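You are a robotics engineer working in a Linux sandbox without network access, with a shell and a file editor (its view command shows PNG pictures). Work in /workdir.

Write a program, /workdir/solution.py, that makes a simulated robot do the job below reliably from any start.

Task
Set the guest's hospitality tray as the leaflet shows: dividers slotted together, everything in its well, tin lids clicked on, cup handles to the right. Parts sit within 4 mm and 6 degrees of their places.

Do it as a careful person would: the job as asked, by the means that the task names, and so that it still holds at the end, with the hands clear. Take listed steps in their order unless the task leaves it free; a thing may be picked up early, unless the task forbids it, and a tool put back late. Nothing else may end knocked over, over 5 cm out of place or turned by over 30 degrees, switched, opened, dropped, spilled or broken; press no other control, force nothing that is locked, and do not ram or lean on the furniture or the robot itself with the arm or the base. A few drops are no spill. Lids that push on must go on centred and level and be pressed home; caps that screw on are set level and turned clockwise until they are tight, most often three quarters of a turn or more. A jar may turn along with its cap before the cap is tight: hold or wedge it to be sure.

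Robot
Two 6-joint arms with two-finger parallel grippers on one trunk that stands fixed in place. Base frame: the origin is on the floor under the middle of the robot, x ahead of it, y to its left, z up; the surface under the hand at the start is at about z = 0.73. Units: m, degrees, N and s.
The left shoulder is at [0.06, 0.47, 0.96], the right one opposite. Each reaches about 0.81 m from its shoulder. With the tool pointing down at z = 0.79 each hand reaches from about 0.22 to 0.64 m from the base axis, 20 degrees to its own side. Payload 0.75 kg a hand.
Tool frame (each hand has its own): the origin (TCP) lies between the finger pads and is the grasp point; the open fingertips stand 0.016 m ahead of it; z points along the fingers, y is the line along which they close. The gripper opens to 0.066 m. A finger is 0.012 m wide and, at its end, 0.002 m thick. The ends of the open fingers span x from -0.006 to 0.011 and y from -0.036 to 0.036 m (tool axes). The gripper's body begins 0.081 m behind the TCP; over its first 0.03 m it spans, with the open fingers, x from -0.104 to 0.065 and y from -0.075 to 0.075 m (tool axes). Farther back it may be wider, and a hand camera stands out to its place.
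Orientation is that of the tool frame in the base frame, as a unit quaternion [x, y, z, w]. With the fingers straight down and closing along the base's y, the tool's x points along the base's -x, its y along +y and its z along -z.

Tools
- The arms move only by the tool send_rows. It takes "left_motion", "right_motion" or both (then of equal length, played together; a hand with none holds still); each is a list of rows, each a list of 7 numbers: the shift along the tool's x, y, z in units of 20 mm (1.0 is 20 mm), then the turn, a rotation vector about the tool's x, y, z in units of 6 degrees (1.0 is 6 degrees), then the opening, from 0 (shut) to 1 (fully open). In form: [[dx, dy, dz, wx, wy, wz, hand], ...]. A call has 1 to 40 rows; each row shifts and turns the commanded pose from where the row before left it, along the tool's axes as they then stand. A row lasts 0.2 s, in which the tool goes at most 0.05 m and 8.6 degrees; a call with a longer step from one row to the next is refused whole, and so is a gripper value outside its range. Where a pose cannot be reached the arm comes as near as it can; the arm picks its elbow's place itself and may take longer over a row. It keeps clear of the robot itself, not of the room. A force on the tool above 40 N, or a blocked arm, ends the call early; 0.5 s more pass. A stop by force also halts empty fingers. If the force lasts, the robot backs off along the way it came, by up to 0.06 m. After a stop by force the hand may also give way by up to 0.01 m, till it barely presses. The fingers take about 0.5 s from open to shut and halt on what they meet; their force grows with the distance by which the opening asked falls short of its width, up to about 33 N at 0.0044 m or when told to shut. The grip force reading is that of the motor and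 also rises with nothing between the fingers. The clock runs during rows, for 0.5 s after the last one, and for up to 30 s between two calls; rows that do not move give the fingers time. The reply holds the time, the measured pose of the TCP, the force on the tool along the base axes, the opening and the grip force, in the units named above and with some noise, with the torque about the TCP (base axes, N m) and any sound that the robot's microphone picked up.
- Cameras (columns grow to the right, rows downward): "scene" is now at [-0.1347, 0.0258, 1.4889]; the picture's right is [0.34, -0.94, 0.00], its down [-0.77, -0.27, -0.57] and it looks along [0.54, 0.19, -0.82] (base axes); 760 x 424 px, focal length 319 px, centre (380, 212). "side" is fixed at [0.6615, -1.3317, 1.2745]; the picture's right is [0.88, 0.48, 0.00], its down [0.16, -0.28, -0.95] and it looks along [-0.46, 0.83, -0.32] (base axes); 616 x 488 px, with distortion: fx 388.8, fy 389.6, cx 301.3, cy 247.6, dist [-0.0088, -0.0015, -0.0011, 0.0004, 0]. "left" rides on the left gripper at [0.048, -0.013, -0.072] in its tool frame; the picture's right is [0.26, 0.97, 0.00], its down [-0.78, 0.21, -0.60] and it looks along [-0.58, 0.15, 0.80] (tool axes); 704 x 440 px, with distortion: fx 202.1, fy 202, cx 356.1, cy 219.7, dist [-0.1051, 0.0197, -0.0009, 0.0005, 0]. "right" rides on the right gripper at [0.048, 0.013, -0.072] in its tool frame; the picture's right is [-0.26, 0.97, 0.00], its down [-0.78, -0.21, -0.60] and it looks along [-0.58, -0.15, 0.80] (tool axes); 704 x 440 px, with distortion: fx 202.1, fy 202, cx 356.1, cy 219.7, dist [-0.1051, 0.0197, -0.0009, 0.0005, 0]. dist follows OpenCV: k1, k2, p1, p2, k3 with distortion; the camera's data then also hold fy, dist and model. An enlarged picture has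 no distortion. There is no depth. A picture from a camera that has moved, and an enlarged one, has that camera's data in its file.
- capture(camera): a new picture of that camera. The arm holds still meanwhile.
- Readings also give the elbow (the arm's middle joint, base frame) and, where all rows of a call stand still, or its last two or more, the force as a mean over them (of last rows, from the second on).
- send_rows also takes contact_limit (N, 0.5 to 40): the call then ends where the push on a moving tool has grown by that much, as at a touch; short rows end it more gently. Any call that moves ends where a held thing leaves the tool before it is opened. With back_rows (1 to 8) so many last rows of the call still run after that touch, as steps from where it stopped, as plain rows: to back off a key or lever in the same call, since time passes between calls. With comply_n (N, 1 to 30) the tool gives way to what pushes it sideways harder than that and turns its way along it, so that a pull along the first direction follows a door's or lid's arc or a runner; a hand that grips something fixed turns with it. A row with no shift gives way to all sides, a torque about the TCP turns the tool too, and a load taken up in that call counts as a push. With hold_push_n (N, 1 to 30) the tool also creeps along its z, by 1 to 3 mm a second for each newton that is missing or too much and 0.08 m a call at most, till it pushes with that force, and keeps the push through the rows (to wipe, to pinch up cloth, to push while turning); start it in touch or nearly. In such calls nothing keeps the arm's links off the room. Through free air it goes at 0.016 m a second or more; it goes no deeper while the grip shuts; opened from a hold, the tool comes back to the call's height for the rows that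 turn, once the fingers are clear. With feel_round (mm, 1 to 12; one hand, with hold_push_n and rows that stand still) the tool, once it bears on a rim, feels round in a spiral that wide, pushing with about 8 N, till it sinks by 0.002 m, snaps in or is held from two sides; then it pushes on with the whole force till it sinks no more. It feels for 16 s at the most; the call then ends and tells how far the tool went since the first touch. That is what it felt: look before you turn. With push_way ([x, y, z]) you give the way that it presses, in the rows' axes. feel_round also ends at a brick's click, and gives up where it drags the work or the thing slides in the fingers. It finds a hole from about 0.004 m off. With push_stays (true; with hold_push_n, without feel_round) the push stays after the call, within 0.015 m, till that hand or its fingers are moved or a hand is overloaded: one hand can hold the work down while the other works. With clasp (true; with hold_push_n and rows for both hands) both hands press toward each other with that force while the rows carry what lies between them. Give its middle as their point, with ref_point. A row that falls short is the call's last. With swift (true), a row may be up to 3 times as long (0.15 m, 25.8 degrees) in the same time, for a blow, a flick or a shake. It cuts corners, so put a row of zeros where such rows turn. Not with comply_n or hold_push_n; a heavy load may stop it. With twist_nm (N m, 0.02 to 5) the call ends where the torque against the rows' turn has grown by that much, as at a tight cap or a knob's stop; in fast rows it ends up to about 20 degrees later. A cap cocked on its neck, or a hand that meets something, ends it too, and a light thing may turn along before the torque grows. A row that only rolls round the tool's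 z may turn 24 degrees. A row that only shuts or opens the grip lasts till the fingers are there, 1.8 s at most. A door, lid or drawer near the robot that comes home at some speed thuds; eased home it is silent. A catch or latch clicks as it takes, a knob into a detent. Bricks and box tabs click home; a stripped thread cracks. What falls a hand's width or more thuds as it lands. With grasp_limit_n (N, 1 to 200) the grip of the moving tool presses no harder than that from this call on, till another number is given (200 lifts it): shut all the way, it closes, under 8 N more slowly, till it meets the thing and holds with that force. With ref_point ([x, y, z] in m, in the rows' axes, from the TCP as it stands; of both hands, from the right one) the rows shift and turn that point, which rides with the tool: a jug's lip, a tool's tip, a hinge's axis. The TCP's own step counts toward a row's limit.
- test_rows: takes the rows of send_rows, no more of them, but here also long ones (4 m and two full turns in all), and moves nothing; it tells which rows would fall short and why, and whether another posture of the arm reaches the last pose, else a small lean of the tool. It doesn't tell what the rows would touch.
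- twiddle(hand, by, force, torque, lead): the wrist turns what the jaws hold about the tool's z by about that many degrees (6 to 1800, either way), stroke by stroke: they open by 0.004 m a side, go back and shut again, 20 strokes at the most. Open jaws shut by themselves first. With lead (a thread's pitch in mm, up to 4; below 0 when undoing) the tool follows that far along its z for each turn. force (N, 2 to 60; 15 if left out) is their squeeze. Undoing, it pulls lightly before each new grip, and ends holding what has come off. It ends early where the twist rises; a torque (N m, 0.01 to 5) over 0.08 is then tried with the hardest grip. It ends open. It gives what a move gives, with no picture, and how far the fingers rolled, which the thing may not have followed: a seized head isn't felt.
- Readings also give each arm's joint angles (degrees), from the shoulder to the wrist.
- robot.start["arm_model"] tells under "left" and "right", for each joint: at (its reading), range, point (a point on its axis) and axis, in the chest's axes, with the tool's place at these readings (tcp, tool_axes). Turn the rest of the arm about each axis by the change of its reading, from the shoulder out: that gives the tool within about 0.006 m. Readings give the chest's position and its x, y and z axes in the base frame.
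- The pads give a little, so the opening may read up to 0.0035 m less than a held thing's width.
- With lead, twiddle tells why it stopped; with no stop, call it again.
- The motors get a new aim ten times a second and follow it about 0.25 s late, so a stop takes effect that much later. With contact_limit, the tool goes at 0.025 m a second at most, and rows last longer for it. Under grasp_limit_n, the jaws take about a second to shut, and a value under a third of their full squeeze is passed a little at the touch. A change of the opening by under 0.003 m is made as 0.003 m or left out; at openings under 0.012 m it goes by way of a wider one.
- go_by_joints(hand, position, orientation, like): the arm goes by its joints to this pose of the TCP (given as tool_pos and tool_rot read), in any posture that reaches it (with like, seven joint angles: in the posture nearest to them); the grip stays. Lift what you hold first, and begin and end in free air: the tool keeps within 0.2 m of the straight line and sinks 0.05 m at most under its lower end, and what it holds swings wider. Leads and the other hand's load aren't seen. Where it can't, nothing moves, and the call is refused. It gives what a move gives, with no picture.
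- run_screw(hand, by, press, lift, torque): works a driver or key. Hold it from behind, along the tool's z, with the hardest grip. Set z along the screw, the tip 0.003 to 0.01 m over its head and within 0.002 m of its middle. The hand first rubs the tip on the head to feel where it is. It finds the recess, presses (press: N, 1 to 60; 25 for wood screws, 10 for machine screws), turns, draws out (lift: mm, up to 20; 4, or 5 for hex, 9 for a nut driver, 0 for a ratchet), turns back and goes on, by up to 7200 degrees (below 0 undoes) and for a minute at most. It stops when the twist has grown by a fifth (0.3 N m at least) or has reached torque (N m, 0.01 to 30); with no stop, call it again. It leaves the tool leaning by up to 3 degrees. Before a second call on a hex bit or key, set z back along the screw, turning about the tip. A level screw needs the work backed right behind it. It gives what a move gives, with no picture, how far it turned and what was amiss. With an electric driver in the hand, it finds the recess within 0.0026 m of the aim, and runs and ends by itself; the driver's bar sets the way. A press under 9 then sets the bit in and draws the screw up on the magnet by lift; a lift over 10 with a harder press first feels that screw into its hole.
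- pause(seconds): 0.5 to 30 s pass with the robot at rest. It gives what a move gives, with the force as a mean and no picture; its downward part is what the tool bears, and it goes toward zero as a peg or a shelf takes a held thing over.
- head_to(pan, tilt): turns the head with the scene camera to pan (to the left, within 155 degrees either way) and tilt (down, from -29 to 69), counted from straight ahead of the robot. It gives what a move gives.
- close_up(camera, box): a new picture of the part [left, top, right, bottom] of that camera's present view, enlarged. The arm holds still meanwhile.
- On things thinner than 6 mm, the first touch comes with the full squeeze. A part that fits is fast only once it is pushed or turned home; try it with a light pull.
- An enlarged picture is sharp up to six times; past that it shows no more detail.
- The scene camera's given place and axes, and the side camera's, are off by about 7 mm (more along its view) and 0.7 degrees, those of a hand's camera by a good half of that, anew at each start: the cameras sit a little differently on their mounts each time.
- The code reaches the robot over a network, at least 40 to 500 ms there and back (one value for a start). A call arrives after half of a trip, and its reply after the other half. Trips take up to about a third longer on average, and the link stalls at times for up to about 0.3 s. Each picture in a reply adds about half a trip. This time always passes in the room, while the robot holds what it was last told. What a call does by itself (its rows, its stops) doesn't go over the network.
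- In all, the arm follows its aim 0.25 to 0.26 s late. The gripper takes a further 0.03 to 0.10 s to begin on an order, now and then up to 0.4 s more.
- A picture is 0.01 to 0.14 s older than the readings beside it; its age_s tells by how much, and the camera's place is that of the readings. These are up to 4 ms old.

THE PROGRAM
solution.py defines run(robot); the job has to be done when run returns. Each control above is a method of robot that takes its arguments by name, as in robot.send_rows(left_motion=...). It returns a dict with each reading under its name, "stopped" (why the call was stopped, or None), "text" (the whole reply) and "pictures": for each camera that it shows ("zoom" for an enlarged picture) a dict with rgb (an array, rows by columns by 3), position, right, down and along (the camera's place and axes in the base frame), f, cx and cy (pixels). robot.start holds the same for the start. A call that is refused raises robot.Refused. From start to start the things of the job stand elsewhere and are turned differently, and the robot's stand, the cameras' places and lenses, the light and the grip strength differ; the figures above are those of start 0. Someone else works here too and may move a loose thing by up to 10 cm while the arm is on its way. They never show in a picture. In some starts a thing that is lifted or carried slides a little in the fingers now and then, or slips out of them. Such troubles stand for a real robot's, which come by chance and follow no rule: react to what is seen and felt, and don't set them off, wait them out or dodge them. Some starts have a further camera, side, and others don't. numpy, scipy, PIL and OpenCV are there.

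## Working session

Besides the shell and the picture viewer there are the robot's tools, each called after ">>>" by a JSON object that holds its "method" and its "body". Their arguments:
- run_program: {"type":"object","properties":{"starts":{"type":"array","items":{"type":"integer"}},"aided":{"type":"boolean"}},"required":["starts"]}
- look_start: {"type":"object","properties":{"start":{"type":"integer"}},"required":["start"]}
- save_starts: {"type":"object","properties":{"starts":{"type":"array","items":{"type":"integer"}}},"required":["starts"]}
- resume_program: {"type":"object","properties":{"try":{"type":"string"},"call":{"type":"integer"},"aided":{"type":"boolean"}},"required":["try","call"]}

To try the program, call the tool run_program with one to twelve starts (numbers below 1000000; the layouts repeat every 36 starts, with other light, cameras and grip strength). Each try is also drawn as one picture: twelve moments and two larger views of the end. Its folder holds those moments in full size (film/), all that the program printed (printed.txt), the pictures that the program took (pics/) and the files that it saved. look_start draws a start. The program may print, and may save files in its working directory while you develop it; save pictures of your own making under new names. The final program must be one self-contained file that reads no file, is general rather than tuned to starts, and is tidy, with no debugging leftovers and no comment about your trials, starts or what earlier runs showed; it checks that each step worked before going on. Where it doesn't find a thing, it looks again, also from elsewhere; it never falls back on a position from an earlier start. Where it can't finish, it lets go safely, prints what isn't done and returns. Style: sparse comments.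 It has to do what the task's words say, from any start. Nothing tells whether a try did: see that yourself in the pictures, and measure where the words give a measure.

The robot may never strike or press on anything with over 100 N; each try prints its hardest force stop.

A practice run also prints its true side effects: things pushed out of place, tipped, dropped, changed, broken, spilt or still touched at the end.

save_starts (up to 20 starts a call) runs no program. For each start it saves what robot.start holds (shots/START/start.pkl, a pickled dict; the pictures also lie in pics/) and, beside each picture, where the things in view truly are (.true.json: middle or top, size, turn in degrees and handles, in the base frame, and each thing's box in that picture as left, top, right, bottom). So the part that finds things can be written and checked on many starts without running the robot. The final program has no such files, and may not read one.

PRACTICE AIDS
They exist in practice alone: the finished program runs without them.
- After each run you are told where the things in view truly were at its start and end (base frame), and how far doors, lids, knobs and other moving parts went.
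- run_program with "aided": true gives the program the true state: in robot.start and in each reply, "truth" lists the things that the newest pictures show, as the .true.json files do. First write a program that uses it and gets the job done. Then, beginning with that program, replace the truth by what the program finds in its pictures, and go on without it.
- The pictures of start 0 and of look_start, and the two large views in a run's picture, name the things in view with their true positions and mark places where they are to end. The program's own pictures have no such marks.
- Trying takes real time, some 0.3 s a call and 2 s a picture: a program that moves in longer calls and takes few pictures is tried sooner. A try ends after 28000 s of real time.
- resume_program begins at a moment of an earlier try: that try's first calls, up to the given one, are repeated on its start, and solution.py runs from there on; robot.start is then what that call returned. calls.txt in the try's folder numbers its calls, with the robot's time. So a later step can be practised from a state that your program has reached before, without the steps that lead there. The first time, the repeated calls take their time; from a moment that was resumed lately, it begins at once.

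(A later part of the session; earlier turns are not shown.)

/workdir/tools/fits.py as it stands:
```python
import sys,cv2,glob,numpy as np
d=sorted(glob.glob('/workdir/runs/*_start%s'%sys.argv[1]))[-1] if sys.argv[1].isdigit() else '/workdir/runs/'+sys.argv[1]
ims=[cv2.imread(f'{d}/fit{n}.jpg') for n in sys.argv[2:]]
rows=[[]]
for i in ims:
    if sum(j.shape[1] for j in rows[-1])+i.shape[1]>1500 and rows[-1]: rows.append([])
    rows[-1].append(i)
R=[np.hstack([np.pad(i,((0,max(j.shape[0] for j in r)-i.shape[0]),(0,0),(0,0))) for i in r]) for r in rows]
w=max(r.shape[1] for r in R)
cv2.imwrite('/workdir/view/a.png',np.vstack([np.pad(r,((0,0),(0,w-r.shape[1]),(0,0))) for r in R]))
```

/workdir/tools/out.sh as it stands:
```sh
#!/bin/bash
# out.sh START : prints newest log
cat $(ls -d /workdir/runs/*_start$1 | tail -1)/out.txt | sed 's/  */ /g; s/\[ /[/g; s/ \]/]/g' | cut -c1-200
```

>>> {"method": "run_program", "body": {"starts": [9,1,5,13]}}

```text
start 9: the program ran to its end; ended at 404 s after 326 calls; force stops 0; side effects: none; picture: runs/029_start9/film.png
truly, at the start (base frame, m): hospitality tray middle [0.352, -0.043, 0.743], turned -91.0 degrees; long divider middle [0.523, -0.04, 0.751], turned -85.0 degrees; short divider middle [0.363, -0.257, 0.751], turned 0.0 degrees; strong coffee capsule middle [0.323, -0.324, 0.744], turned 48.0 degrees; strong coffee capsule middle [0.315, -0.427, 0.744], turned 104.0 degrees; mild coffee capsule middle [0.698, -0.316, 0.744], turned 174.0 degrees; mild coffee capsule middle [0.58, -0.278, 0.744], turned 13.0 degrees; milk portion middle [0.606, -0.439, 0.743], turned 122.0 degrees; milk portion middle [0.654, -0.247, 0.743], turned 121.0 degrees; green tea tin middle [0.52, -0.392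, 0.76], turned -86.0 degrees; breakfast tea tin middle [0.486, -0.318, 0.76], turned -79.0 degrees; sugar bowl middle [0.646, 0.352, 0.753], turned -106.0 degrees; sugar bowl lid middle [0.528, 0.444, 0.744], turned -52.0 degrees; saucer middle [0.284, 0.263, 0.74], turned -83.0 degrees; coffee cup middle [0.43, 0.196, 0.758], turned -2.0 degrees; saucer middle [0.293, 0.412, 0.74], turned 64.0 degrees
truly, at the end (base frame, m): hospitality tray middle [0.352, -0.043, 0.743], turned -91.0 degrees; long divider middle [0.523, -0.04, 0.751], turned -85.0 degrees; short divider middle [0.363, -0.257, 0.751], turned 0.0 degrees; strong coffee capsule middle [0.323, -0.324, 0.744], turned 48.0 degrees; strong coffee capsule middle [0.315, -0.427, 0.744], turned 104.0 degrees; mild coffee capsule middle [0.698, -0.316, 0.744], turned 174.0 degrees; mild coffee capsule middle [0.58, -0.278, 0.744], turned 13.0 degrees; milk portion middle [0.606, -0.439, 0.743], turned 122.0 degrees; milk portion middle [0.654, -0.247, 0.743], turned 121.0 degrees; green tea tin middle [0.52, -0.392, 0.76], turned -86.0 degrees; breakfast tea tin middle [0.486, -0.318, 0.76], turned -79.0 degrees; sugar bowl middle [0.646, 0.352, 0.753], turned -106.0 degrees; sugar bowl lid middle [0.528, 0.444, 0.744], turned -52.0 degrees; saucer middle [0.309, 0.073, 0.748], turned -139.0 degrees; coffee cup middle [0.31, 0.061, 0.773], turned -90.0 degrees; saucer middle [0.306, -0.066, 0.748], turned 95.0 degrees

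start 1: the program ran to its end; ended at 329 s after 333 calls; force stops 0; side effects: none; picture: runs/029_start1/film.png
truly, at the start (base frame, m): hospitality tray middle [0.412, 0.018, 0.743], turned -91.0 degrees; long divider middle [0.571, -0.002, 0.751], turned -83.0 degrees; short divider middle [0.455, -0.205, 0.751], turned 7.0 degrees; strong coffee capsule middle [0.402, -0.402, 0.744], turned -178.0 degrees; strong coffee capsule middle [0.299, -0.383, 0.744], turned -99.0 degrees; mild coffee capsule middle [0.328, -0.291, 0.744], turned -52.0 degrees; mild coffee capsule middle [0.599, -0.208, 0.744], turned 6.0 degrees; milk portion middle [0.356, -0.469, 0.743], turned 5.0 degrees; milk portion middle [0.464, -0.454, 0.743], turned 108.0 degrees; green tea tin middle [0.643, -0.33, 0.76], turned 74.0 degrees; breakfast tea tin middle [0.565, -0.344, 0.76], turned -107.0 degrees; sugar bowl middle [0.648, 0.423, 0.753], turned 11.0 degrees; sugar bowl lid middle [0.542, 0.49, 0.744], turned 130.0 degrees; saucer middle [0.349, 0.318, 0.74], turned -97.0 degrees; coffee cup middle [0.477, 0.25, 0.758], turned -4.0 degrees; saucer middle [0.361, 0.526, 0.74], turned -96.0 degrees
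truly, at the end (base frame, m): hospitality tray middle [0.412, 0.018, 0.743], turned -91.0 degrees; long divider middle [0.571, -0.002, 0.751], turned -83.0 degrees; short divider middle [0.455, -0.205, 0.751], turned 7.0 degrees; strong coffee capsule middle [0.402, -0.402, 0.744], turned -178.0 degrees; strong coffee capsule middle [0.299, -0.383, 0.744], turned -99.0 degrees; mild coffee capsule middle [0.328, -0.291, 0.744], turned -52.0 degrees; mild coffee capsule middle [0.599, -0.208, 0.744], turned 6.0 degrees; milk portion middle [0.356, -0.469, 0.743], turned 5.0 degrees; milk portion middle [0.464, -0.454, 0.743], turned 108.0 degrees; green tea tin middle [0.643, -0.33, 0.76], turned 74.0 degrees; breakfast tea tin middle [0.565, -0.344, 0.76], turned -107.0 degrees; sugar bowl middle [0.648, 0.423, 0.753], turned 11.0 degrees; sugar bowl lid middle [0.542, 0.49, 0.744], turned 130.0 degrees; saucer middle [0.37, 0.136, 0.748], turned 82.0 degrees; coffee cup middle [0.366, -0.015, 0.773], turned -91.0 degrees; saucer middle [0.366, -0.005, 0.748], turned -77.0 degrees

start 5: the program ran to its end; ended at 439 s after 468 calls; force stops 0; side effects: none; picture: runs/029_start5/film.png
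truly, at the start (base frame, m): hospitality tray middle [0.436, 0.009, 0.743], turned -89.0 degrees; long divider middle [0.583, 0.025, 0.751], turned -90.0 degrees; short divider middle [0.402, -0.214, 0.751], turned -1.0 degrees; strong coffee capsule middle [0.349, -0.462, 0.744], turned 61.0 degrees; strong coffee capsule middle [0.607, -0.438, 0.744], turned 120.0 degrees; mild coffee capsule middle [0.641, -0.311, 0.744], turned -136.0 degrees; mild coffee capsule middle [0.273, -0.432, 0.744], turned 155.0 degrees; milk portion middle [0.358, -0.323, 0.743], turned -141.0 degrees; milk portion middle [0.662, -0.229, 0.743], turned -151.0 degrees; green tea tin middle [0.532, -0.36, 0.76], turned -78.0 degrees; breakfast tea tin middle [0.529, -0.276, 0.76], turned -98.0 degrees; sugar bowl middle [0.634, 0.444, 0.753], turned 84.0 degrees; sugar bowl lid middle [0.545, 0.469, 0.744], turned 177.0 degrees; saucer middle [0.332, 0.292, 0.74], turned -90.0 degrees; coffee cup middle [0.514, 0.265, 0.758], turned 1.0 degrees; saucer middle [0.33, 0.529, 0.74], turned 173.0 degrees
truly, at the end (base frame, m): hospitality tray middle [0.436, 0.009, 0.743], turned -89.0 degrees; long divider middle [0.583, 0.025, 0.751], turned -90.0 degrees; short divider middle [0.402, -0.214, 0.751], turned -1.0 degrees; strong coffee capsule middle [0.349, -0.462, 0.744], turned 61.0 degrees; strong coffee capsule middle [0.607, -0.438, 0.744], turned 120.0 degrees; mild coffee capsule middle [0.641, -0.311, 0.744], turned -136.0 degrees; mild coffee capsule middle [0.273, -0.432, 0.744], turned 155.0 degrees; milk portion middle [0.358, -0.323, 0.743], turned -141.0 degrees; milk portion middle [0.662, -0.229, 0.743], turned -151.0 degrees; green tea tin middle [0.532, -0.36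, 0.76], turned -78.0 degrees; breakfast tea tin middle [0.529, -0.276, 0.76], turned -98.0 degrees; sugar bowl middle [0.634, 0.444, 0.753], turned 84.0 degrees; sugar bowl lid middle [0.545, 0.469, 0.744], turned 177.0 degrees; saucer middle [0.39, 0.125, 0.748], turned -58.0 degrees; coffee cup middle [0.392, -0.027, 0.773], turned -90.0 degrees; saucer middle [0.391, -0.016, 0.748], turned -165.0 degrees
Looking again: the saucer is not where it was.
Looking again: the left arm was stopped: stopped (left hand): the held thing left the tool; the commanded pose is now the measured one.

start 13: the program ran to its end; ended at 287 s after 316 calls; force stops 0; side effects: none; picture: runs/029_start13/film.png
truly, at the start (base frame, m): hospitality tray middle [0.361, 0.018, 0.743], turned -91.0 degrees; long divider middle [0.535, 0.005, 0.751], turned -79.0 degrees; short divider middle [0.363, -0.207, 0.751], turned 0.0 degrees; strong coffee capsule middle [0.33, -0.3, 0.744], turned -81.0 degrees; strong coffee capsule middle [0.29, -0.396, 0.744], turned 69.0 degrees; mild coffee capsule middle [0.376, -0.426, 0.744], turned -150.0 degrees; mild coffee capsule middle [0.273, -0.262, 0.744], turned -146.0 degrees; milk portion middle [0.4, -0.355, 0.743], turned -119.0 degrees; milk portion middle [0.622, -0.273, 0.743], turned 15.0 degrees; green tea tin middle [0.466, -0.357, 0.76], turned -105.0 degrees; breakfast tea tin middle [0.478, -0.252, 0.76], turned -91.0 degrees; sugar bowl middle [0.532, 0.451, 0.753], turned -135.0 degrees; sugar bowl lid middle [0.411, 0.497, 0.744], turned -172.0 degrees; saucer middle [0.294, 0.288, 0.74], turned -75.0 degrees; coffee cup middle [0.431, 0.265, 0.758], turned 4.0 degrees; saucer middle [0.248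, 0.476, 0.74], turned 117.0 degrees
truly, at the end (base frame, m): hospitality tray middle [0.361, 0.017, 0.743], turned -91.0 degrees; long divider middle [0.535, 0.005, 0.751], turned -79.0 degrees; short divider middle [0.363, -0.207, 0.751], turned 0.0 degrees; strong coffee capsule middle [0.33, -0.3, 0.744], turned -81.0 degrees; strong coffee capsule middle [0.29, -0.396, 0.744], turned 69.0 degrees; mild coffee capsule middle [0.376, -0.426, 0.744], turned -150.0 degrees; mild coffee capsule middle [0.273, -0.262, 0.744], turned -146.0 degrees; milk portion middle [0.4, -0.355, 0.743], turned -119.0 degrees; milk portion middle [0.622, -0.273, 0.743], turned 15.0 degrees; green tea tin middle [0.466, -0.357, 0.76], turned -105.0 degrees; breakfast tea tin middle [0.478, -0.252, 0.76], turned -91.0 degrees; sugar bowl middle [0.532, 0.451, 0.753], turned -135.0 degrees; sugar bowl lid middle [0.411, 0.497, 0.744], turned -172.0 degrees; saucer middle [0.319, 0.134, 0.748], turned -148.0 degrees; coffee cup middle [0.32, 0.123, 0.773], turned -91.0 degrees; saucer middle [0.316, -0.007, 0.748], turned 135.0 degrees
```

```bash
cd /workdir; for s in 9 1 5 13; do echo "== $s"; tools/out.sh $s | grep "PICK\|HELD\|PLACED\|TROUBLE\|END\|!!\|Error\|m0\.[0-5]"; done
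```

```text
== 9
PICK c16 saucer left [296.08 414.93 729.94] grasp [52.51 15.92 26.5] lean 54 q [2. 60. 84. -14. 89. 80.]
 HELD [0.36 0.75 0.1 -0.04 0.29 -0.13] w 2.4
 PLACED c70 saucer [-0.44 -0.14 -0.42 -0.] tilt 0.2 t 97
PICK c70 saucer left [287.08 266.55 730.09] grasp [21.35 49.9 26.58] lean 50 q [-3. 45. 120. -61. 55. 70.]
 HELD [-1.03 0.81 -0.21 -0.31 -1.31 2.52] w 2.6
 PLACED c116 saucer [0.92 0.07 -0.49 0.] tilt 0.2 t 152
PICK c116 cup left [464.08 318.5 729.95] grasp [1.63 -0.29 54.22] lean 6 q [-23. 40. 94. 5. 40. -41.]
 HELD [-0.25 -0.22 1.08 0.22 -0.62 -0.08] w 56.6
 PLACED c162 cup [0.77 -0.01 -1.03 -0.14] tilt 0.2 t 210
PICK c162 cup left [424.44 200.83 730.07] grasp [2.35 -0.86 54.] lean 0 q [-37. 46. 83. 0. 50. -20.]
 HELD [0.49 -0.36 0.72 0.4 -0.38 0.36] w 56.4
 PLACED c203 cup [2.55 0.34 -0.6 0.71] tilt 0.0 t 259
PICK c203 bottle left [544.6 230.97 730.11] grasp [2.17 -1.25 157.] lean 0 q [-27. 53. 48. 0. 78. 1.]
 HELD [-0.3 0.31 0.92 -0.04 -0.2 0.01] w 29.8
 PLACED c264 bottle [0.57 1. 1.53 69.94] tilt 0.1 t 330
PICK c264 bottle left [662.09 446.95 730.29] grasp [0.78 0. 157.34] lean 12 q [-3. 58. 40. 1. 70. -5.]
 HELD [-2.7 0.21 -1.68 -0.01 -0.5 0.02] w 29.8
 PLACED c326 bottle [1.01 0.81 1.14 41.09] tilt 0.1 t 403
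END undone [] real 478 cpu 16
== 1
PICK c17 saucer left [362.08 518.43 730.] grasp [43.44 32.54 26.58] lean 50 q [21. 65. 68. -14. 95. 76.]
 HELD [-0.56 0.75 -0.62 0.07 -0.32 -0.29] w 2.3
 fit32 c58 tray m0.54 n609 rms0.48 d [0.05 0.44 -0.26 0.01 -0.01 0.] sd [0.13 0.16 0.18]
 PLACED c77 saucer [-0.76 -0.7 -0.28 -0.] tilt 0.1 t 86
PICK c77 saucer left [348.15 311.34 730.06] grasp [32.92 43.9 26.5] lean 54 q [2. 57. 89. -36. 78. -113.]
 HELD [1.71 -0.73 0.42 0.36 0.91 -0.91] w 3.0
 fit40 c97 tray m0.54 n435 rms0.44 d [-0.19 0.18 0.62 -0.04 0.08 -0.07] sd [0.29 0.19 0.29]
 fit43 c123 tray m0.58 n362 rms0.37 d [-0.1 -0.45 -0.21 -0.03 0.01 -0.03] sd [0.32 0.34 0.27]
 PLACED c124 saucer [-0.24 -0.27 -0.77 -0.] tilt 0.1 t 137
PICK c124 cup left [466.03 243.06 729.95] grasp [1.65 0. 54.22] lean 6 q [-30. 45. 85. 6. 44. -29.]
 HELD [-0.32 -0.02 -0.06 0.08 -0.53 -0.01] w 55.5
 PLACED c171 cup [0.16 -1.03 -0.85 0.25] tilt 0.0 t 179
PICK c171 cup left [541.26 346.76 730.01] grasp [-2.5 0. 54.] lean 0 q [-14. 53. 70. 2. 57. 15.]
 HELD [0.04 0.42 0.61 -0.33 -0.66 0.19] w 55.5
 PLACED c211 cup [-0.28 1.27 -0.76 -0.01] tilt 0.5 t 217
PICK c211 bottle left [596.58 245.78 730.16] grasp [1.55 -0.56 157.22] lean 6 q [-23. 58. 38. 2. 77. -1.]
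 HELD [-1.32 0.04 -0.84 0.08 -0.22 0.] w 29.6
 PLACED c270 bottle [-0.55 0.61 0.36 72.91] tilt 0.0 t 271
PICK c270 bottle left [777.08 332.72 730.39] grasp [-3.44 0.61 156.62] lean 42 q [-11. 72. 22. 3. 44. 0.]
 HELD [3.29 0.12 -3.14 -0.01 1.7 -0.12] w 29.6
 PLACED c333 bottle [0.53 -0.79 1.54 -40.44] tilt 0.5 t 328
END undone [] real 430 cpu 16
== 5
PICK c16 saucer left [347.03 524.31 730.] grasp [43.9 32.92 26.5] lean 54 q [23. 66. 68. -14. 98. 78.]
 HELD [-1.72 0.58 -1.07 0.16 -1.02 -0.79] w 2.5
 PLACED c69 saucer [-0.21 -0.89 -0.05 -0.] tilt 0.1 t 82
PICK c69 saucer left [344.73 287.32 730.18] grasp [-24.5 -48.43 26.58] lean 50 q [-64. 54. 95. 43. 72. -64.]
 fit35 c72 saucer m0.13 n59 rms0.54 d [0.25 -0.61 -0.13 -0.06 -0.01 -0.04] sd [0.81 0.91 0.52]
 fit36 c72 saucer m0.16 n66 rms0.54 d [4.54 -12.05 0.22 -0.06 -0.09 0.] sd [1.21 1.09 0.71]
TROUBLE c72 Looking again: the saucer is not where it was.
 fit37 c86 tray m0.43 n1044 rms0.38 d [10.27 0.67 -0.02 0.06 0.12 0.37] sd [0.6 0.19 0.72]
 fit41 c86 divider m0.32 n171 rms0.53 d [4.62 -1.41 0.03 -0.05 0.01 1.23] sd [0.77 0.41 0.7]
 fit42 c86 divider m0.31 n152 rms0.54 d [17.44 -2.96 0.13 -0.1 0.02 2.61] sd [0.78 0.57 0.7]
 fit43 c86 divider m0.54 n263 rms0.43 d [33.51 4.75 0.27 0.13 0.05 -3.27] sd [0.75 2.06 0.7]
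 fit44 c86 divider m0.32 n153 rms0.53 d [28.81 5.34 0.21 -0.02 0.02 0.55] sd [0.77 0.71 0.69]
 fit49 c86 divider m0.44 n46 rms0.12 d [14.43 -6.73 0.14 -0.05 0. 1.26] sd [0.66 0.29 0.68]
 fit50 c86 divider m0.44 n46 rms0.13 d [14.41 -6.73 0.14 -0.05 -0.01 1.25] sd [0.66 0.29 0.68]
 fit51 c86 divider m0.37 n127 rms0.52 d [12.06 6.73 0.09 -0. 0.01 -0.28] sd [0.58 1.09 0.7]
 fit52 c86 divider m0.39 n131 rms0.49 d [12.49 7.57 0.09 -0.01 0.01 -0.18] sd [0.53 1.03 0.7]
 fit53 c86 divider m0.20 n55 rms0.51 d [17.03 -2.73 0.15 -0.03 0.02 0.66] sd [1.1 1.39 0.69]
 fit54 c86 divider m0.21 n56 rms0.54 d [18.76 -0.06 0.18 -0.04 0.02 0.72] sd [1.11 1.42 0.69]
PICK c86 saucer left [403.09 251.83 730.23] grasp [-49.9 -21.35 26.58] lean 50 q [-64. 47. 114. 80. 52. -66.]
 HELD [-0.77 -0.24 0.14 -0.23 -0.96 -1.8] w 2.5
 fit62 c129 tray m0.56 n378 rms0.42 d [0.41 -0.15 -0.07 -0.02 -0. 0.02] sd [0.3 0.32 0.25]
 PLACED c130 saucer [-0.12 -0.01 -0.43 -0.] tilt 0.1 t 147
PICK c130 cup left [517.77 257.79 729.99] grasp [1.65 0. 54.22] lean 6 q [-26. 49. 77. 5. 49. -32.]
 HELD [-1.09 0.07 0.23 -0.01 -0.64 0.] w 55.4
 fit67 c155 cup m0.23 n134 rms0.52 d [-0.06 -0.92 0.43 -0.65 0.06 0.01] sd [0.24 0.35 0.3]
 PLACED c178 cup [1.16 -0.34 -0.77 0.1] tilt 0.1 t 191
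PICK c178 cup left [493.64 366.19 729.91] grasp [2.5 0. 54.] lean 0 q [-13. 43. 88. 1. 49. 3.]
 HELD [0.56 0.08 0.52 0.01 -0.09 -0.02] w 55.4
 PLACED c218 cup [0.9 0.98 -0.73 -0.05] tilt 0.1 t 226
PICK c218 bottle left [389.86 405.96 730.14] grasp [1.63 -0.29 157.22] lean 6 q [-11. 11. 114. 1. 49. -2.]
 HELD [-1.93 -1.27 0.46 0.61 -0.59 -0.01] w 29.9
 PLACED c379 bottle [-0.5 -0.58 1.71 59.75] tilt 0.1 t 356
PICK c379 bottle left [689.21 333.79 730.25] grasp [-0.09 0.02 157.38] lean 18 q [-12. 62. 33. 2. 68. -4.]
 !! 403 go_by_joints stopped (left hand): the held thing left the tool; the commanded pose is now the measured one []
TROUBLE c403 Looking again: the left arm was stopped: stopped (left hand): the held thing left the tool; the commanded pose is now the measured one.
 fit122 c417 tray m0.47 n941 rms0.39 d [10.26 0.67 -0.01 0.06 0.14 0.36] sd [0.56 0.17 0.66]
 fit128 c417 divider m0.31 n148 rms0.51 d [4.73 -1.45 0.04 -0.05 0.01 1.25] sd [0.78 0.39 0.7]
 fit129 c417 divider m0.32 n142 rms0.51 d [3.34 -1.18 0.02 -0.08 0.01 1.94] sd [0.76 0.53 0.7]
 fit130 c417 divider m0.53 n219 rms0.28 d [9.81 4.32 0.07 0.01 0.02 -0.02] sd [0.74 1.67 0.7]
 fit131 c417 divider m0.54 n221 rms0.28 d [9.81 4.32 0.07 0.01 0.02 -0.02] sd [0.74 1.66 0.7]
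 fit134 c417 divider m0.36 n124 rms0.47 d [11.82 7.42 0.1 -0. 0.01 0.12] sd [0.56 1.07 0.7]
 fit135 c417 divider m0.38 n129 rms0.49 d [12.91 9.46 0.09 -0.04 -0. 0.32] sd [0.5 0.83 0.7]
 fit136 c417 divider m0.17 n45 rms0.56 d [15.78 -2.43 0.14 -0.04 0.02 0.93] sd [1.14 1.37 0.69]
 fit137 c417 divider m0.21 n57 rms0.58 d [15.73 0.18 0.16 -0.04 0.02 0.93] sd [1.15 1.27 0.69]
 fit138 c417 divider m0.30 n115 rms0.55 d [7.98 1.85 0.04 0. -0. 1.04] sd [2.33 0.47 0.7]
 fit139 c417 divider m0.28 n108 rms0.57 d [-2.59 2.56 -0.01 -0.01 -0. 0.62] sd [0.76 0.37 0.7]
PICK c417 bottle left [686.44 332.71 730.19] grasp [-0.09 0.02 157.38] lean 18 q [-12. 61. 35. 2. 67. -4.]
 HELD [-1.88 0.36 0.58 -0.04 -0.28 0.02] w 29.9
 PLACED c468 bottle [1.45 0.76 0.9 59.71] tilt 0.2 t 439
END undone [] real 571 cpu 28
== 13
PICK c16 saucer left [246.57 468.48 730.02] grasp [48.95 24.8 26.5] lean 54 q [15. 54. 98. -12. 81. 83.]
 HELD [-0.67 1.21 -0.85 -0.67 -0.87 1.78] w 3.0
 PLACED c68 saucer [-0.2 0.37 -0.18 -0.] tilt 0.5 t 73
PICK c68 saucer left [291.92 281.05 730.] grasp [12.36 52.85 26.58] lean 50 q [5. 44. 124. -69. 53. 77.]
 HELD [0.25 0.67 -1.53 -0.39 -0.4 2.41] w 2.7
 MISPLACED c111 saucer [0.47 2.11 2.26 0.] tilt 5.5 t 110
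 PLACED c129 saucer [0.38 0.7 0. -0.] tilt 0.5 t 125
PICK c129 cup left [411.32 357.63 729.89] grasp [2.5 0. 54.] lean 0 q [-16. 34. 105. -2. 40. -34.]
 HELD [-0.43 0.04 -0.28 -0.05 -0.37 -0.01] w 55.1
 PLACED c170 cup [1.64 1.01 -0.57 0.14] tilt 0.5 t 162
PICK c170 cup left [419.55 257.96 729.87] grasp [1.65 0. 54.22] lean 6 q [-31. 38. 98. 4. 39. -41.]
 HELD [-1.38 -0.26 -0.72 0.23 -0.7 -0.02] w 55.1
 PLACED c208 cup [1.44 1.73 -0.46 -0.01] tilt 0.3 t 196
PICK c208 bottle left [550.27 245.41 730.07] grasp [2.35 -0.86 157.] lean 0 q [-23. 52. 49. -2. 78. -4.]
 HELD [0.06 1.53 -0.61 -0.52 0.07 -0.] w 29.6
 PLACED c271 bottle [0.04 0.97 1.12 71.41] tilt 0.2 t 248
PICK c271 bottle left [631.9 531.37 730.24] grasp [1.63 0.29 157.22] lean 6 q [7. 58. 40. -1. 77. -3.]
 HELD [0.79 1.58 0.4 -0.53 0.36 0.04] w 29.6
 PLACED c316 bottle [0.74 1.03 1.01 39.88] tilt 0.2 t 286
END undone [] real 393 cpu 16
```

View /workdir/runs/029_start5/film.png

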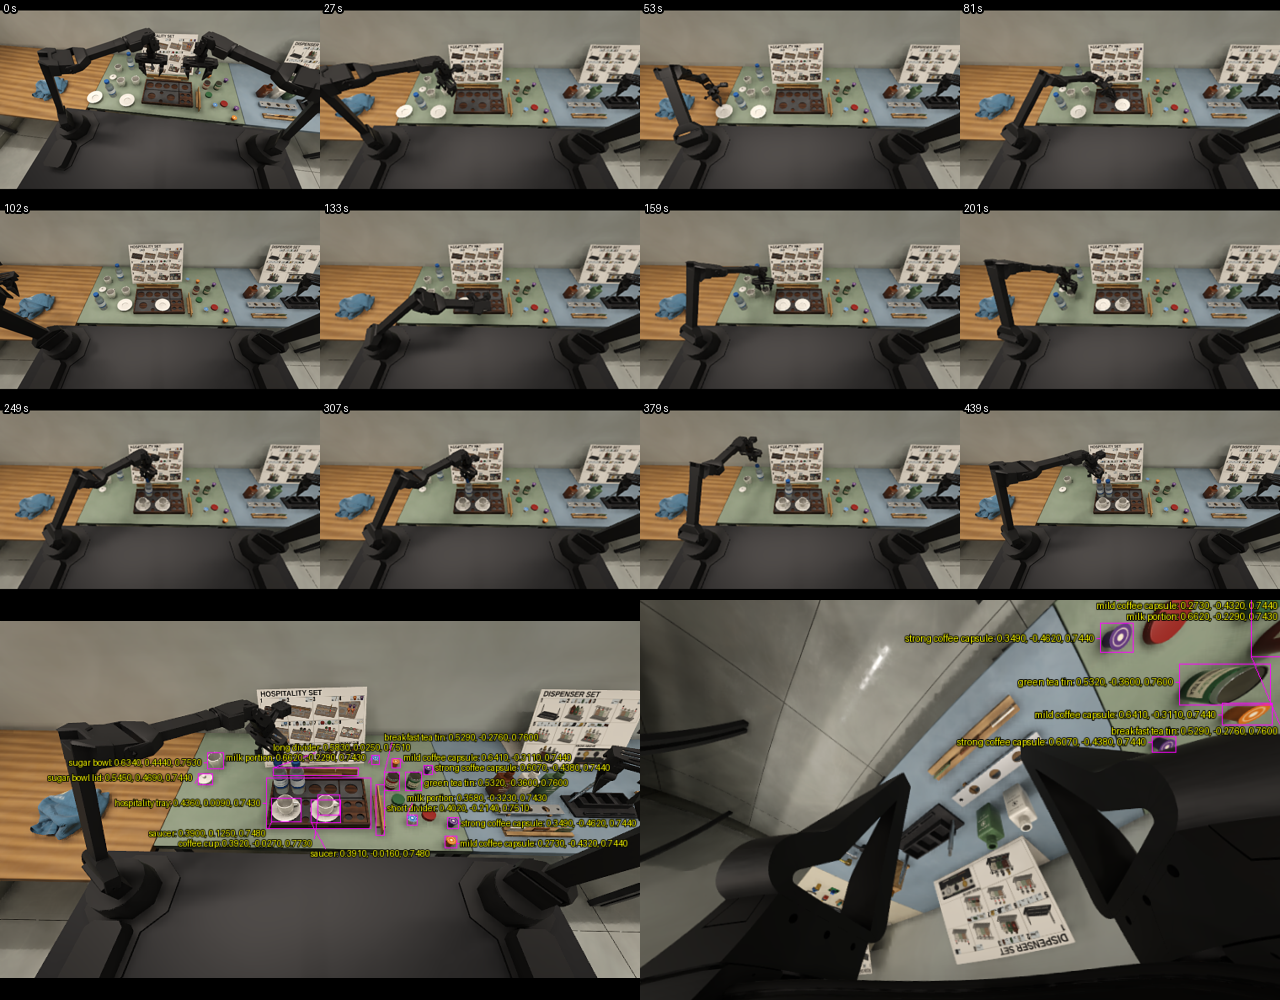

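```bash
cd /workdir && tools/out.sh 5 | awk '/PICK c218/,/END/' | grep -v "fit.*c417\|straight\|lower" | cut -c1-120 | head -120
```

```text
PICK c218 bottle left [389.86 405.96 730.14] grasp [1.63 -0.29 157.22] lean 6 q [-11. 11. 114. 1. 49. -2.]
 travel c220 left [391.47 405.81 921.89] err [1.46 -0.53 2.2 -0.23 -0.3 -0.08]
 fit93 c221 bottle m0.86 n287 rms0.39 d [-2.52 -2.78 0.54 0.1 0.02 -0.03] sd [0.1 0.14 0.31]
 fit94 c224 bottle m0.89 n369 rms0.44 d [-0.14 0.37 0.64 -0.08 0.02 -0.12] sd [0.09 0.11 0.22]
 grip c229 w 29.9 f 33.1
 fit95 c233 bottle m0.87 n261 rms0.39 d [1.71 -1.59 -0.29 -0.71 -0.47 -0.05] sd [0.12 0.14 0.24]
 HELD [-1.93 -1.27 0.46 0.61 -0.59 -0.01] w 29.9
PUT c233 bottle [-76. 59.25 7.55]
 travel c236 left [504.68 79.02 915.37] err [-0.6 0.67 -2.29 0.37 0.34 0.03]
 fit96 c238 bottle m0.69 n309 rms0.46 d [-0.23 0.85 -0.09 0.2 -0.06 -0.] sd [0.15 0.16 0.43]
 fit97 c238 tray m0.87 n1333 rms0.49 d [0.18 -0.36 0.62 -0.08 -0.03 -0.06] sd [0.12 0.17 0.25]
 look_down c238 True thing-goal [-2.02 2.93 17.56] tilt 0.7 w 29.9
 fit98 c250 bottle m0.66 n295 rms0.47 d [0.05 0.01 0.08 -0.03 -0.05 -0.] sd [0.15 0.17 0.55]
 fit99 c250 tray m0.91 n1382 rms0.44 d [0.11 -0.05 -0.3 0.01 -0. 0.05] sd [0.11 0.14 0.2]
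 look_down c250 True thing-goal [-0.33 0.19 10.03] tilt 0.2 w 29.9
 push c263 5 at [504.83 79.28 741.43] F [10.7 -10.2 17.]
 sink c263 err [0.79 -0.83 3.97 -0.17 0.18 0.47] F [10.7 -10.2 17.]
 fit100 c266 bottle m0.66 n294 rms0.46 d [0.65 -0.04 -0.04 -0.04 -0.28 0.01] sd [0.16 0.17 0.52]
 fit101 c266 tray m0.87 n1324 rms0.43 d [0.33 -0.37 0.12 -0.03 -0.05 -0.01] sd [0.13 0.15 0.22]
 look_down c266 True thing-goal [0.46 -0.49 3.92] tilt 0.2 w 29.9
 fit102 c278 bottle m0.65 n290 rms0.49 d [0.09 -0.05 -0.06 -0.05 -0.07 0.] sd [0.17 0.17 0.59]
 fit103 c278 tray m0.78 n1150 rms0.47 d [-0.64 0.37 -0.42 0.06 0.05 -0.02] sd [0.12 0.17 0.25]
 look_down c278 True thing-goal [-0.84 -0.73 10.96] tilt 0.3 w 29.9
 push c292 5 at [504.76 79.41 741.5] F [0.7 -0.7 11.7]
 sink c292 err [1.09 -0.96 4.11 -0.03 0.29 -1.41] F [0.7 -0.7 11.7]
 fit104 c295 bottle m0.63 n282 rms0.50 d [0.04 0.01 -0.18 -0.03 -0.09 0.01] sd [0.16 0.18 0.65]
 fit105 c295 tray m0.91 n1352 rms0.44 d [0.26 -1.03 0.12 -0.11 -0.08 0.01] sd [0.12 0.15 0.23]
 look_down c295 True thing-goal [0.4 0.06 3.86] tilt 0.3 w 29.9
 fit106 c307 bottle m0.68 n304 rms0.51 d [0.06 -0.06 -0.16 -0. -0.05 0.01] sd [0.15 0.18 0.64]
 fit107 c307 tray m0.88 n1350 rms0.46 d [0.52 -0.18 0.13 -0.02 -0.06 0.01] sd [0.12 0.13 0.2]
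 look_down c307 True thing-goal [-0.45 -0.16 10.34] tilt 0.1 w 29.9
 push c319 5 at [504.25 79.73 741.24] F [7.1 -7.3 14.4]
 sink c319 err [0.64 -0.55 3.82 0.19 0.24 1.3] F [7.1 -7.3 14.4]
 fit108 c322 bottle m0.71 n318 rms0.50 d [1.44 -1.11 -0.22 -0.38 -0.54 0.07] sd [0.14 0.17 0.58]
 fit109 c322 tray m0.86 n1289 rms0.42 d [0.17 -0.31 -0.28 -0.03 -0.02 -0.] sd [0.13 0.15 0.22]
 look_down c322 True thing-goal [0.7 -0.57 4.5] tilt 0.1 w 29.9
 fit110 c333 bottle m0.72 n324 rms0.49 d [0.07 -0.03 -0.17 0.02 -0.01 0.01] sd [0.14 0.17 0.6]
 fit111 c333 tray m0.88 n1320 rms0.45 d [0.33 -0.18 0.01 -0.01 -0.03 0.01] sd [0.12 0.13 0.19]
 look_down c333 True thing-goal [0.26 -0.59 8.6] tilt 0.2 w 29.9
 push c344 5 at [504.71 80.01 740.65] F [10.7 -9.6 16.6]
 sink c344 err [1. -0.21 3.22 -0.02 0.03 1.7] F [10.7 -9.6 16.6]
 fit112 c347 bottle m0.71 n314 rms0.47 d [0.38 -0.14 -0.19 -0.03 -0.13 0.01] sd [0.14 0.17 0.58]
 fit113 c347 tray m0.89 n1323 rms0.43 d [-0.01 -0.08 0.12 0. -0. -0.02] sd [0.12 0.15 0.22]
 look_down c347 True thing-goal [0.64 -0.35 2.91] tilt 0.1 w 29.9
 fit114 c358 bottle m0.70 n318 rms0.50 d [-0.02 -0.09 -0.57 -0.01 0.07 -0.02] sd [0.15 0.18 0.51]
 fit115 c358 tray m0.90 n1316 rms0.44 d [-0.12 0.36 0.03 0.04 0.01 -0.] sd [0.11 0.14 0.2]
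 look_down c358 True thing-goal [-0.18 -0.44 9.38] tilt 0.1 w 29.9
 push c370 5 at [503.58 80.36 739.74] F [11. -10.2 16.7]
 sink c370 err [0.11 0.05 2.29 0.08 0.26 -0.2] F [11. -10.2 16.7]
 fit116 c373 bottle m0.77 n309 rms0.49 d [0.57 -0.53 -0.7 -0.17 -0.13 -0.04] sd [0.14 0.19 0.31]
 fit117 c373 tray m0.89 n1310 rms0.44 d [0.25 -0.42 -0.03 -0.02 -0.05 -0.01] sd [0.12 0.14 0.22]
 look_down c373 True thing-goal [-0.75 0.33 1.7] tilt 0.3 w 29.9
 grip c374 w 36.7 f 0.0
 fit118 c378 tray m0.95 n759 rms0.44 d [0.15 -0.32 0.01 -0.02 -0.02 0.] sd [0.19 0.27 0.28]
 fit119 c379 bottle m0.79 n312 rms0.47 d [-0.11 0.68 0.01 -0.04 -0.31 0.] sd [0.1 0.13 0.3]
 PLACED c379 bottle [-0.5 -0.58 1.71 59.75] tilt 0.1 t 356
PICK c379 bottle left [689.21 333.79 730.25] grasp [-0.09 0.02 157.38] lean 18 q [-12. 62. 33. 2. 68. -4.]
 travel c382 left [689.05 333.83 922.9] err [-1.83 1.42 -3.38 0.07 0.85 0.14]
 fit120 c383 bottle m0.85 n252 rms0.42 d [-4.09 -2.11 0.89 0.07 -0.01 0.] sd [0.13 0.14 0.33]
 fit121 c386 bottle m0.82 n289 rms0.39 d [-0.65 0.02 -0.47 -0.05 0.03 0.08] sd [0.1 0.12 0.24]
 grip c400 w 29.9 f 33.0
 !! 403 go_by_joints stopped (left hand): the held thing left the tool; the commanded pose is now the measured one []
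TROUBLE c403 Looking again: the left arm was stopped: stopped (left hand): the held thing left the tool; the commanded p
 grip c404 w 6.1 f 0.1
 travel c410 left [259.9 700. 1030.2] err [-0.32 -0.33 1.67 0.31 -0.16 -0.36]
PICK c417 bottle left [686.44 332.71 730.19] grasp [-0.09 0.02 157.38] lean 18 q [-12. 61. 35. 2. 67. -4.]
 travel c419 left [686.13 332.65 922.85] err [0.62 -0.59 2.63 -0.16 -0.42 -0.01]
 fit140 c420 bottle m0.84 n244 rms0.41 d [-5.39 -1.43 0.27 0.08 0.2 -0.] sd [0.12 0.14 0.32]
 fit141 c423 bottle m0.86 n304 rms0.41 d [1.15 -0.64 0.19 -0.06 -0.15 0.09] sd [0.1 0.12 0.23]
 grip c432 w 29.9 f 32.6
 fit142 c436 bottle m0.82 n224 rms0.39 d [2. 0.01 0.01 -0.01 -0.28 -0.01] sd [0.13 0.15 0.25]
 HELD [-1.88 0.36 0.58 -0.04 -0.28 0.02] w 29.9
PUT c436 bottle [-140. 59.25 7.55]
 travel c439 left [502.57 144.74 1020.36] err [-0.2 0.67 -3.08 0.13 0.32 -0.03]
 fit143 c441 bottle m0.70 n302 rms0.45 d [-0.06 0.04 -0.08 0.03 0.05 -0.] sd [0.18 0.19 0.28]
 fit144 c441 tray m0.91 n1318 rms0.41 d [0.65 0.05 0.03 -0. -0.05 0.05] sd [0.18 0.29 0.33]
 look_down c441 True thing-goal [-1.55 0.95 122.21] tilt 0.5 w 29.9
 fit145 c451 bottle m0.70 n301 rms0.47 d [0.04 0.22 -0.09 0.1 0.01 0.01] sd [0.19 0.2 0.26]
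 fit146 c451 tray m0.90 n1164 rms0.41 d [0.17 -0.04 0.18 -0.02 -0.02 -0.03] sd [0.1 0.18 0.22]
 look_down c451 True thing-goal [-0.08 0.38 9.64] tilt 0.2 w 29.9
 push c459 5 at [505.26 143.05 738.67] F [5.1 -4.8 11.1]
 sink c459 err [1.31 -1.1 1.1 0.13 0.05 -0.22] F [5.1 -4.8 11.1]
 fit147 c462 bottle m0.77 n292 rms0.46 d [0.01 0.04 -0.04 0.02 0.01 0.] sd [0.19 0.2 0.25]
 fit148 c462 tray m0.89 n1131 rms0.38 d [0.14 0.02 0.03 0.05 -0.03 0.04] sd [0.09 0.18 0.31]
 look_down c462 True thing-goal [1.23 -1.21 0.89] tilt 0.1 w 29.9
 grip c463 w 36.7 f 0.0
 fit149 c467 tray m0.88 n555 rms0.42 d [0.33 0.09 -0.18 0.03 -0.03 0.04] sd [0.21 0.3 0.28]
 fit150 c468 bottle m0.74 n231 rms0.41 d [-0.59 -0.34 -0.2 -0.06 -0.27 0.01] sd [0.13 0.14 0.29]
 PLACED c468 bottle [1.45 0.76 0.9 59.71] tilt 0.2 t 439
END undone [] real 571 cpu 28
```

```bash
cd /workdir && grep -l "PICK.*sugar bowl" runs/*/out.txt; f=$(grep -l "PICK.*sugar bowl" runs/*/out.txt | tail -1); grep "bowl" $f | cut -c1-130 | head -24; ls runs/029_start1/bad* runs/029_start5/bad*
```

```text
runs/020_start9/out.txt
runs/024_start9/out.txt
PICK c135 sugar bowl left [649.76 357.45 729.86] grasp [-4.01 -1.46 45.21] lean 48 q [ -20.   59.   76.   80.   29. -109.]
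     fit55 c152 bowl     m0.88 n355 rms0.24 d [-1.14  4.41  1.76  0.29 -0.39 -0.32] sd [0.1  0.09 0.08]
     fit56 c155 bowl     m0.77 n424 rms0.23 d [ 0.7   0.2  -0.51  0.01 -0.07  0.09] sd [0.08 0.06 0.06]
     fit57 c168 bowl     m0.64 n294 rms0.45 d [ 0.13  0.19  0.94 -0.05  1.3  -0.02] sd [0.11 0.16 0.05]
PUT c168 sugar bowl [128.    59.25   7.55]
     fit58 c173 bowl     m0.62 n401 rms0.27 d [ 0.89 -0.56 -0.34 -0.85 -1.    0.1 ] sd [0.09 0.09 0.05]
     fit60 c178 bowl     m0.63 n405 rms0.26 d [ 0.03 -0.01 -0.01  0.01 -0.02  0.01] sd [0.08 0.09 0.05]
     fit62 c195 bowl     m0.53 n262 rms0.39 d [-0.2   0.18 -0.18  0.26  0.27 -0.02] sd [0.33 0.42 0.08]
     fit63 c195 bowl     m0.70 n386 rms0.47 d [-2.87  2.36  2.71  4.08  4.84  0.08] sd [1.49 1.11 0.21]
     fit65 c202 bowl     m0.47 n333 rms0.53 d [-2.35  2.04 -0.17  0.06  0.   -0.59] sd [0.18 0.15 0.06]
     fit66 c202 bowl     m0.69 n453 rms0.43 d [ 2.58 -1.91 -2.13 -3.09 -3.94  0.16] sd [0.12 0.14 0.05]
     fit68 c220 bowl     m0.55 n271 rms0.43 d [ 0.21 -0.24 -0.39 -0.41 -0.44  0.13] sd [0.34 0.42 0.07]
     fit69 c220 bowl     m0.59 n284 rms0.47 d [-1.15  0.9  -0.3  -1.26 -0.1  -0.06] sd [1.06 1.5  0.18]
     fit72 c226 bowl     m0.78 n309 rms0.26 d [ 1.47 -1.39  0.21  1.66  1.04  0.01] sd [0.18 0.17 0.07]
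  PLACED sugar bowl [ 0.6   0.26 -0.1   0.02 -0.06 21.74] tilt 0.1 t 294
     fit78 c248 bowl     m0.85 n235 rms0.31 d [ 0.28 -0.18 -0.07 -0.01  0.03 -0.  ] sd [0.13 0.17 0.07]
     fit81 c255 bowl     m0.92 n325 rms0.31 d [ 0.21 -0.23  0.07 -0.03  0.02 -0.  ] sd [0.13 0.15 0.09]
     fit84 c265 bowl     m0.00 n0 rms9.00 d [0. 0. 0. 0. 0. 0.] sd [0.35 0.34 0.24]
     fit85 c265 bowl     m0.00 n0 rms9.00 d [0. 0. 0. 0. 0. 0.] sd [6.01 6.01 0.55]
runs/029_start1/bad32.pkl
runs/029_start1/bad40.pkl
runs/029_start1/bad42.pkl
runs/029_start1/bad43.pkl
runs/029_start5/bad122.pkl
runs/029_start5/bad37.pkl
runs/029_start5/bad59.pkl
runs/029_start5/bad61.pkl
runs/029_start5/bad62.pkl
```

```bash
cd /workdir && python tools/fits.py 024_start9 57 60 62 63
```

```text
(no output)
```

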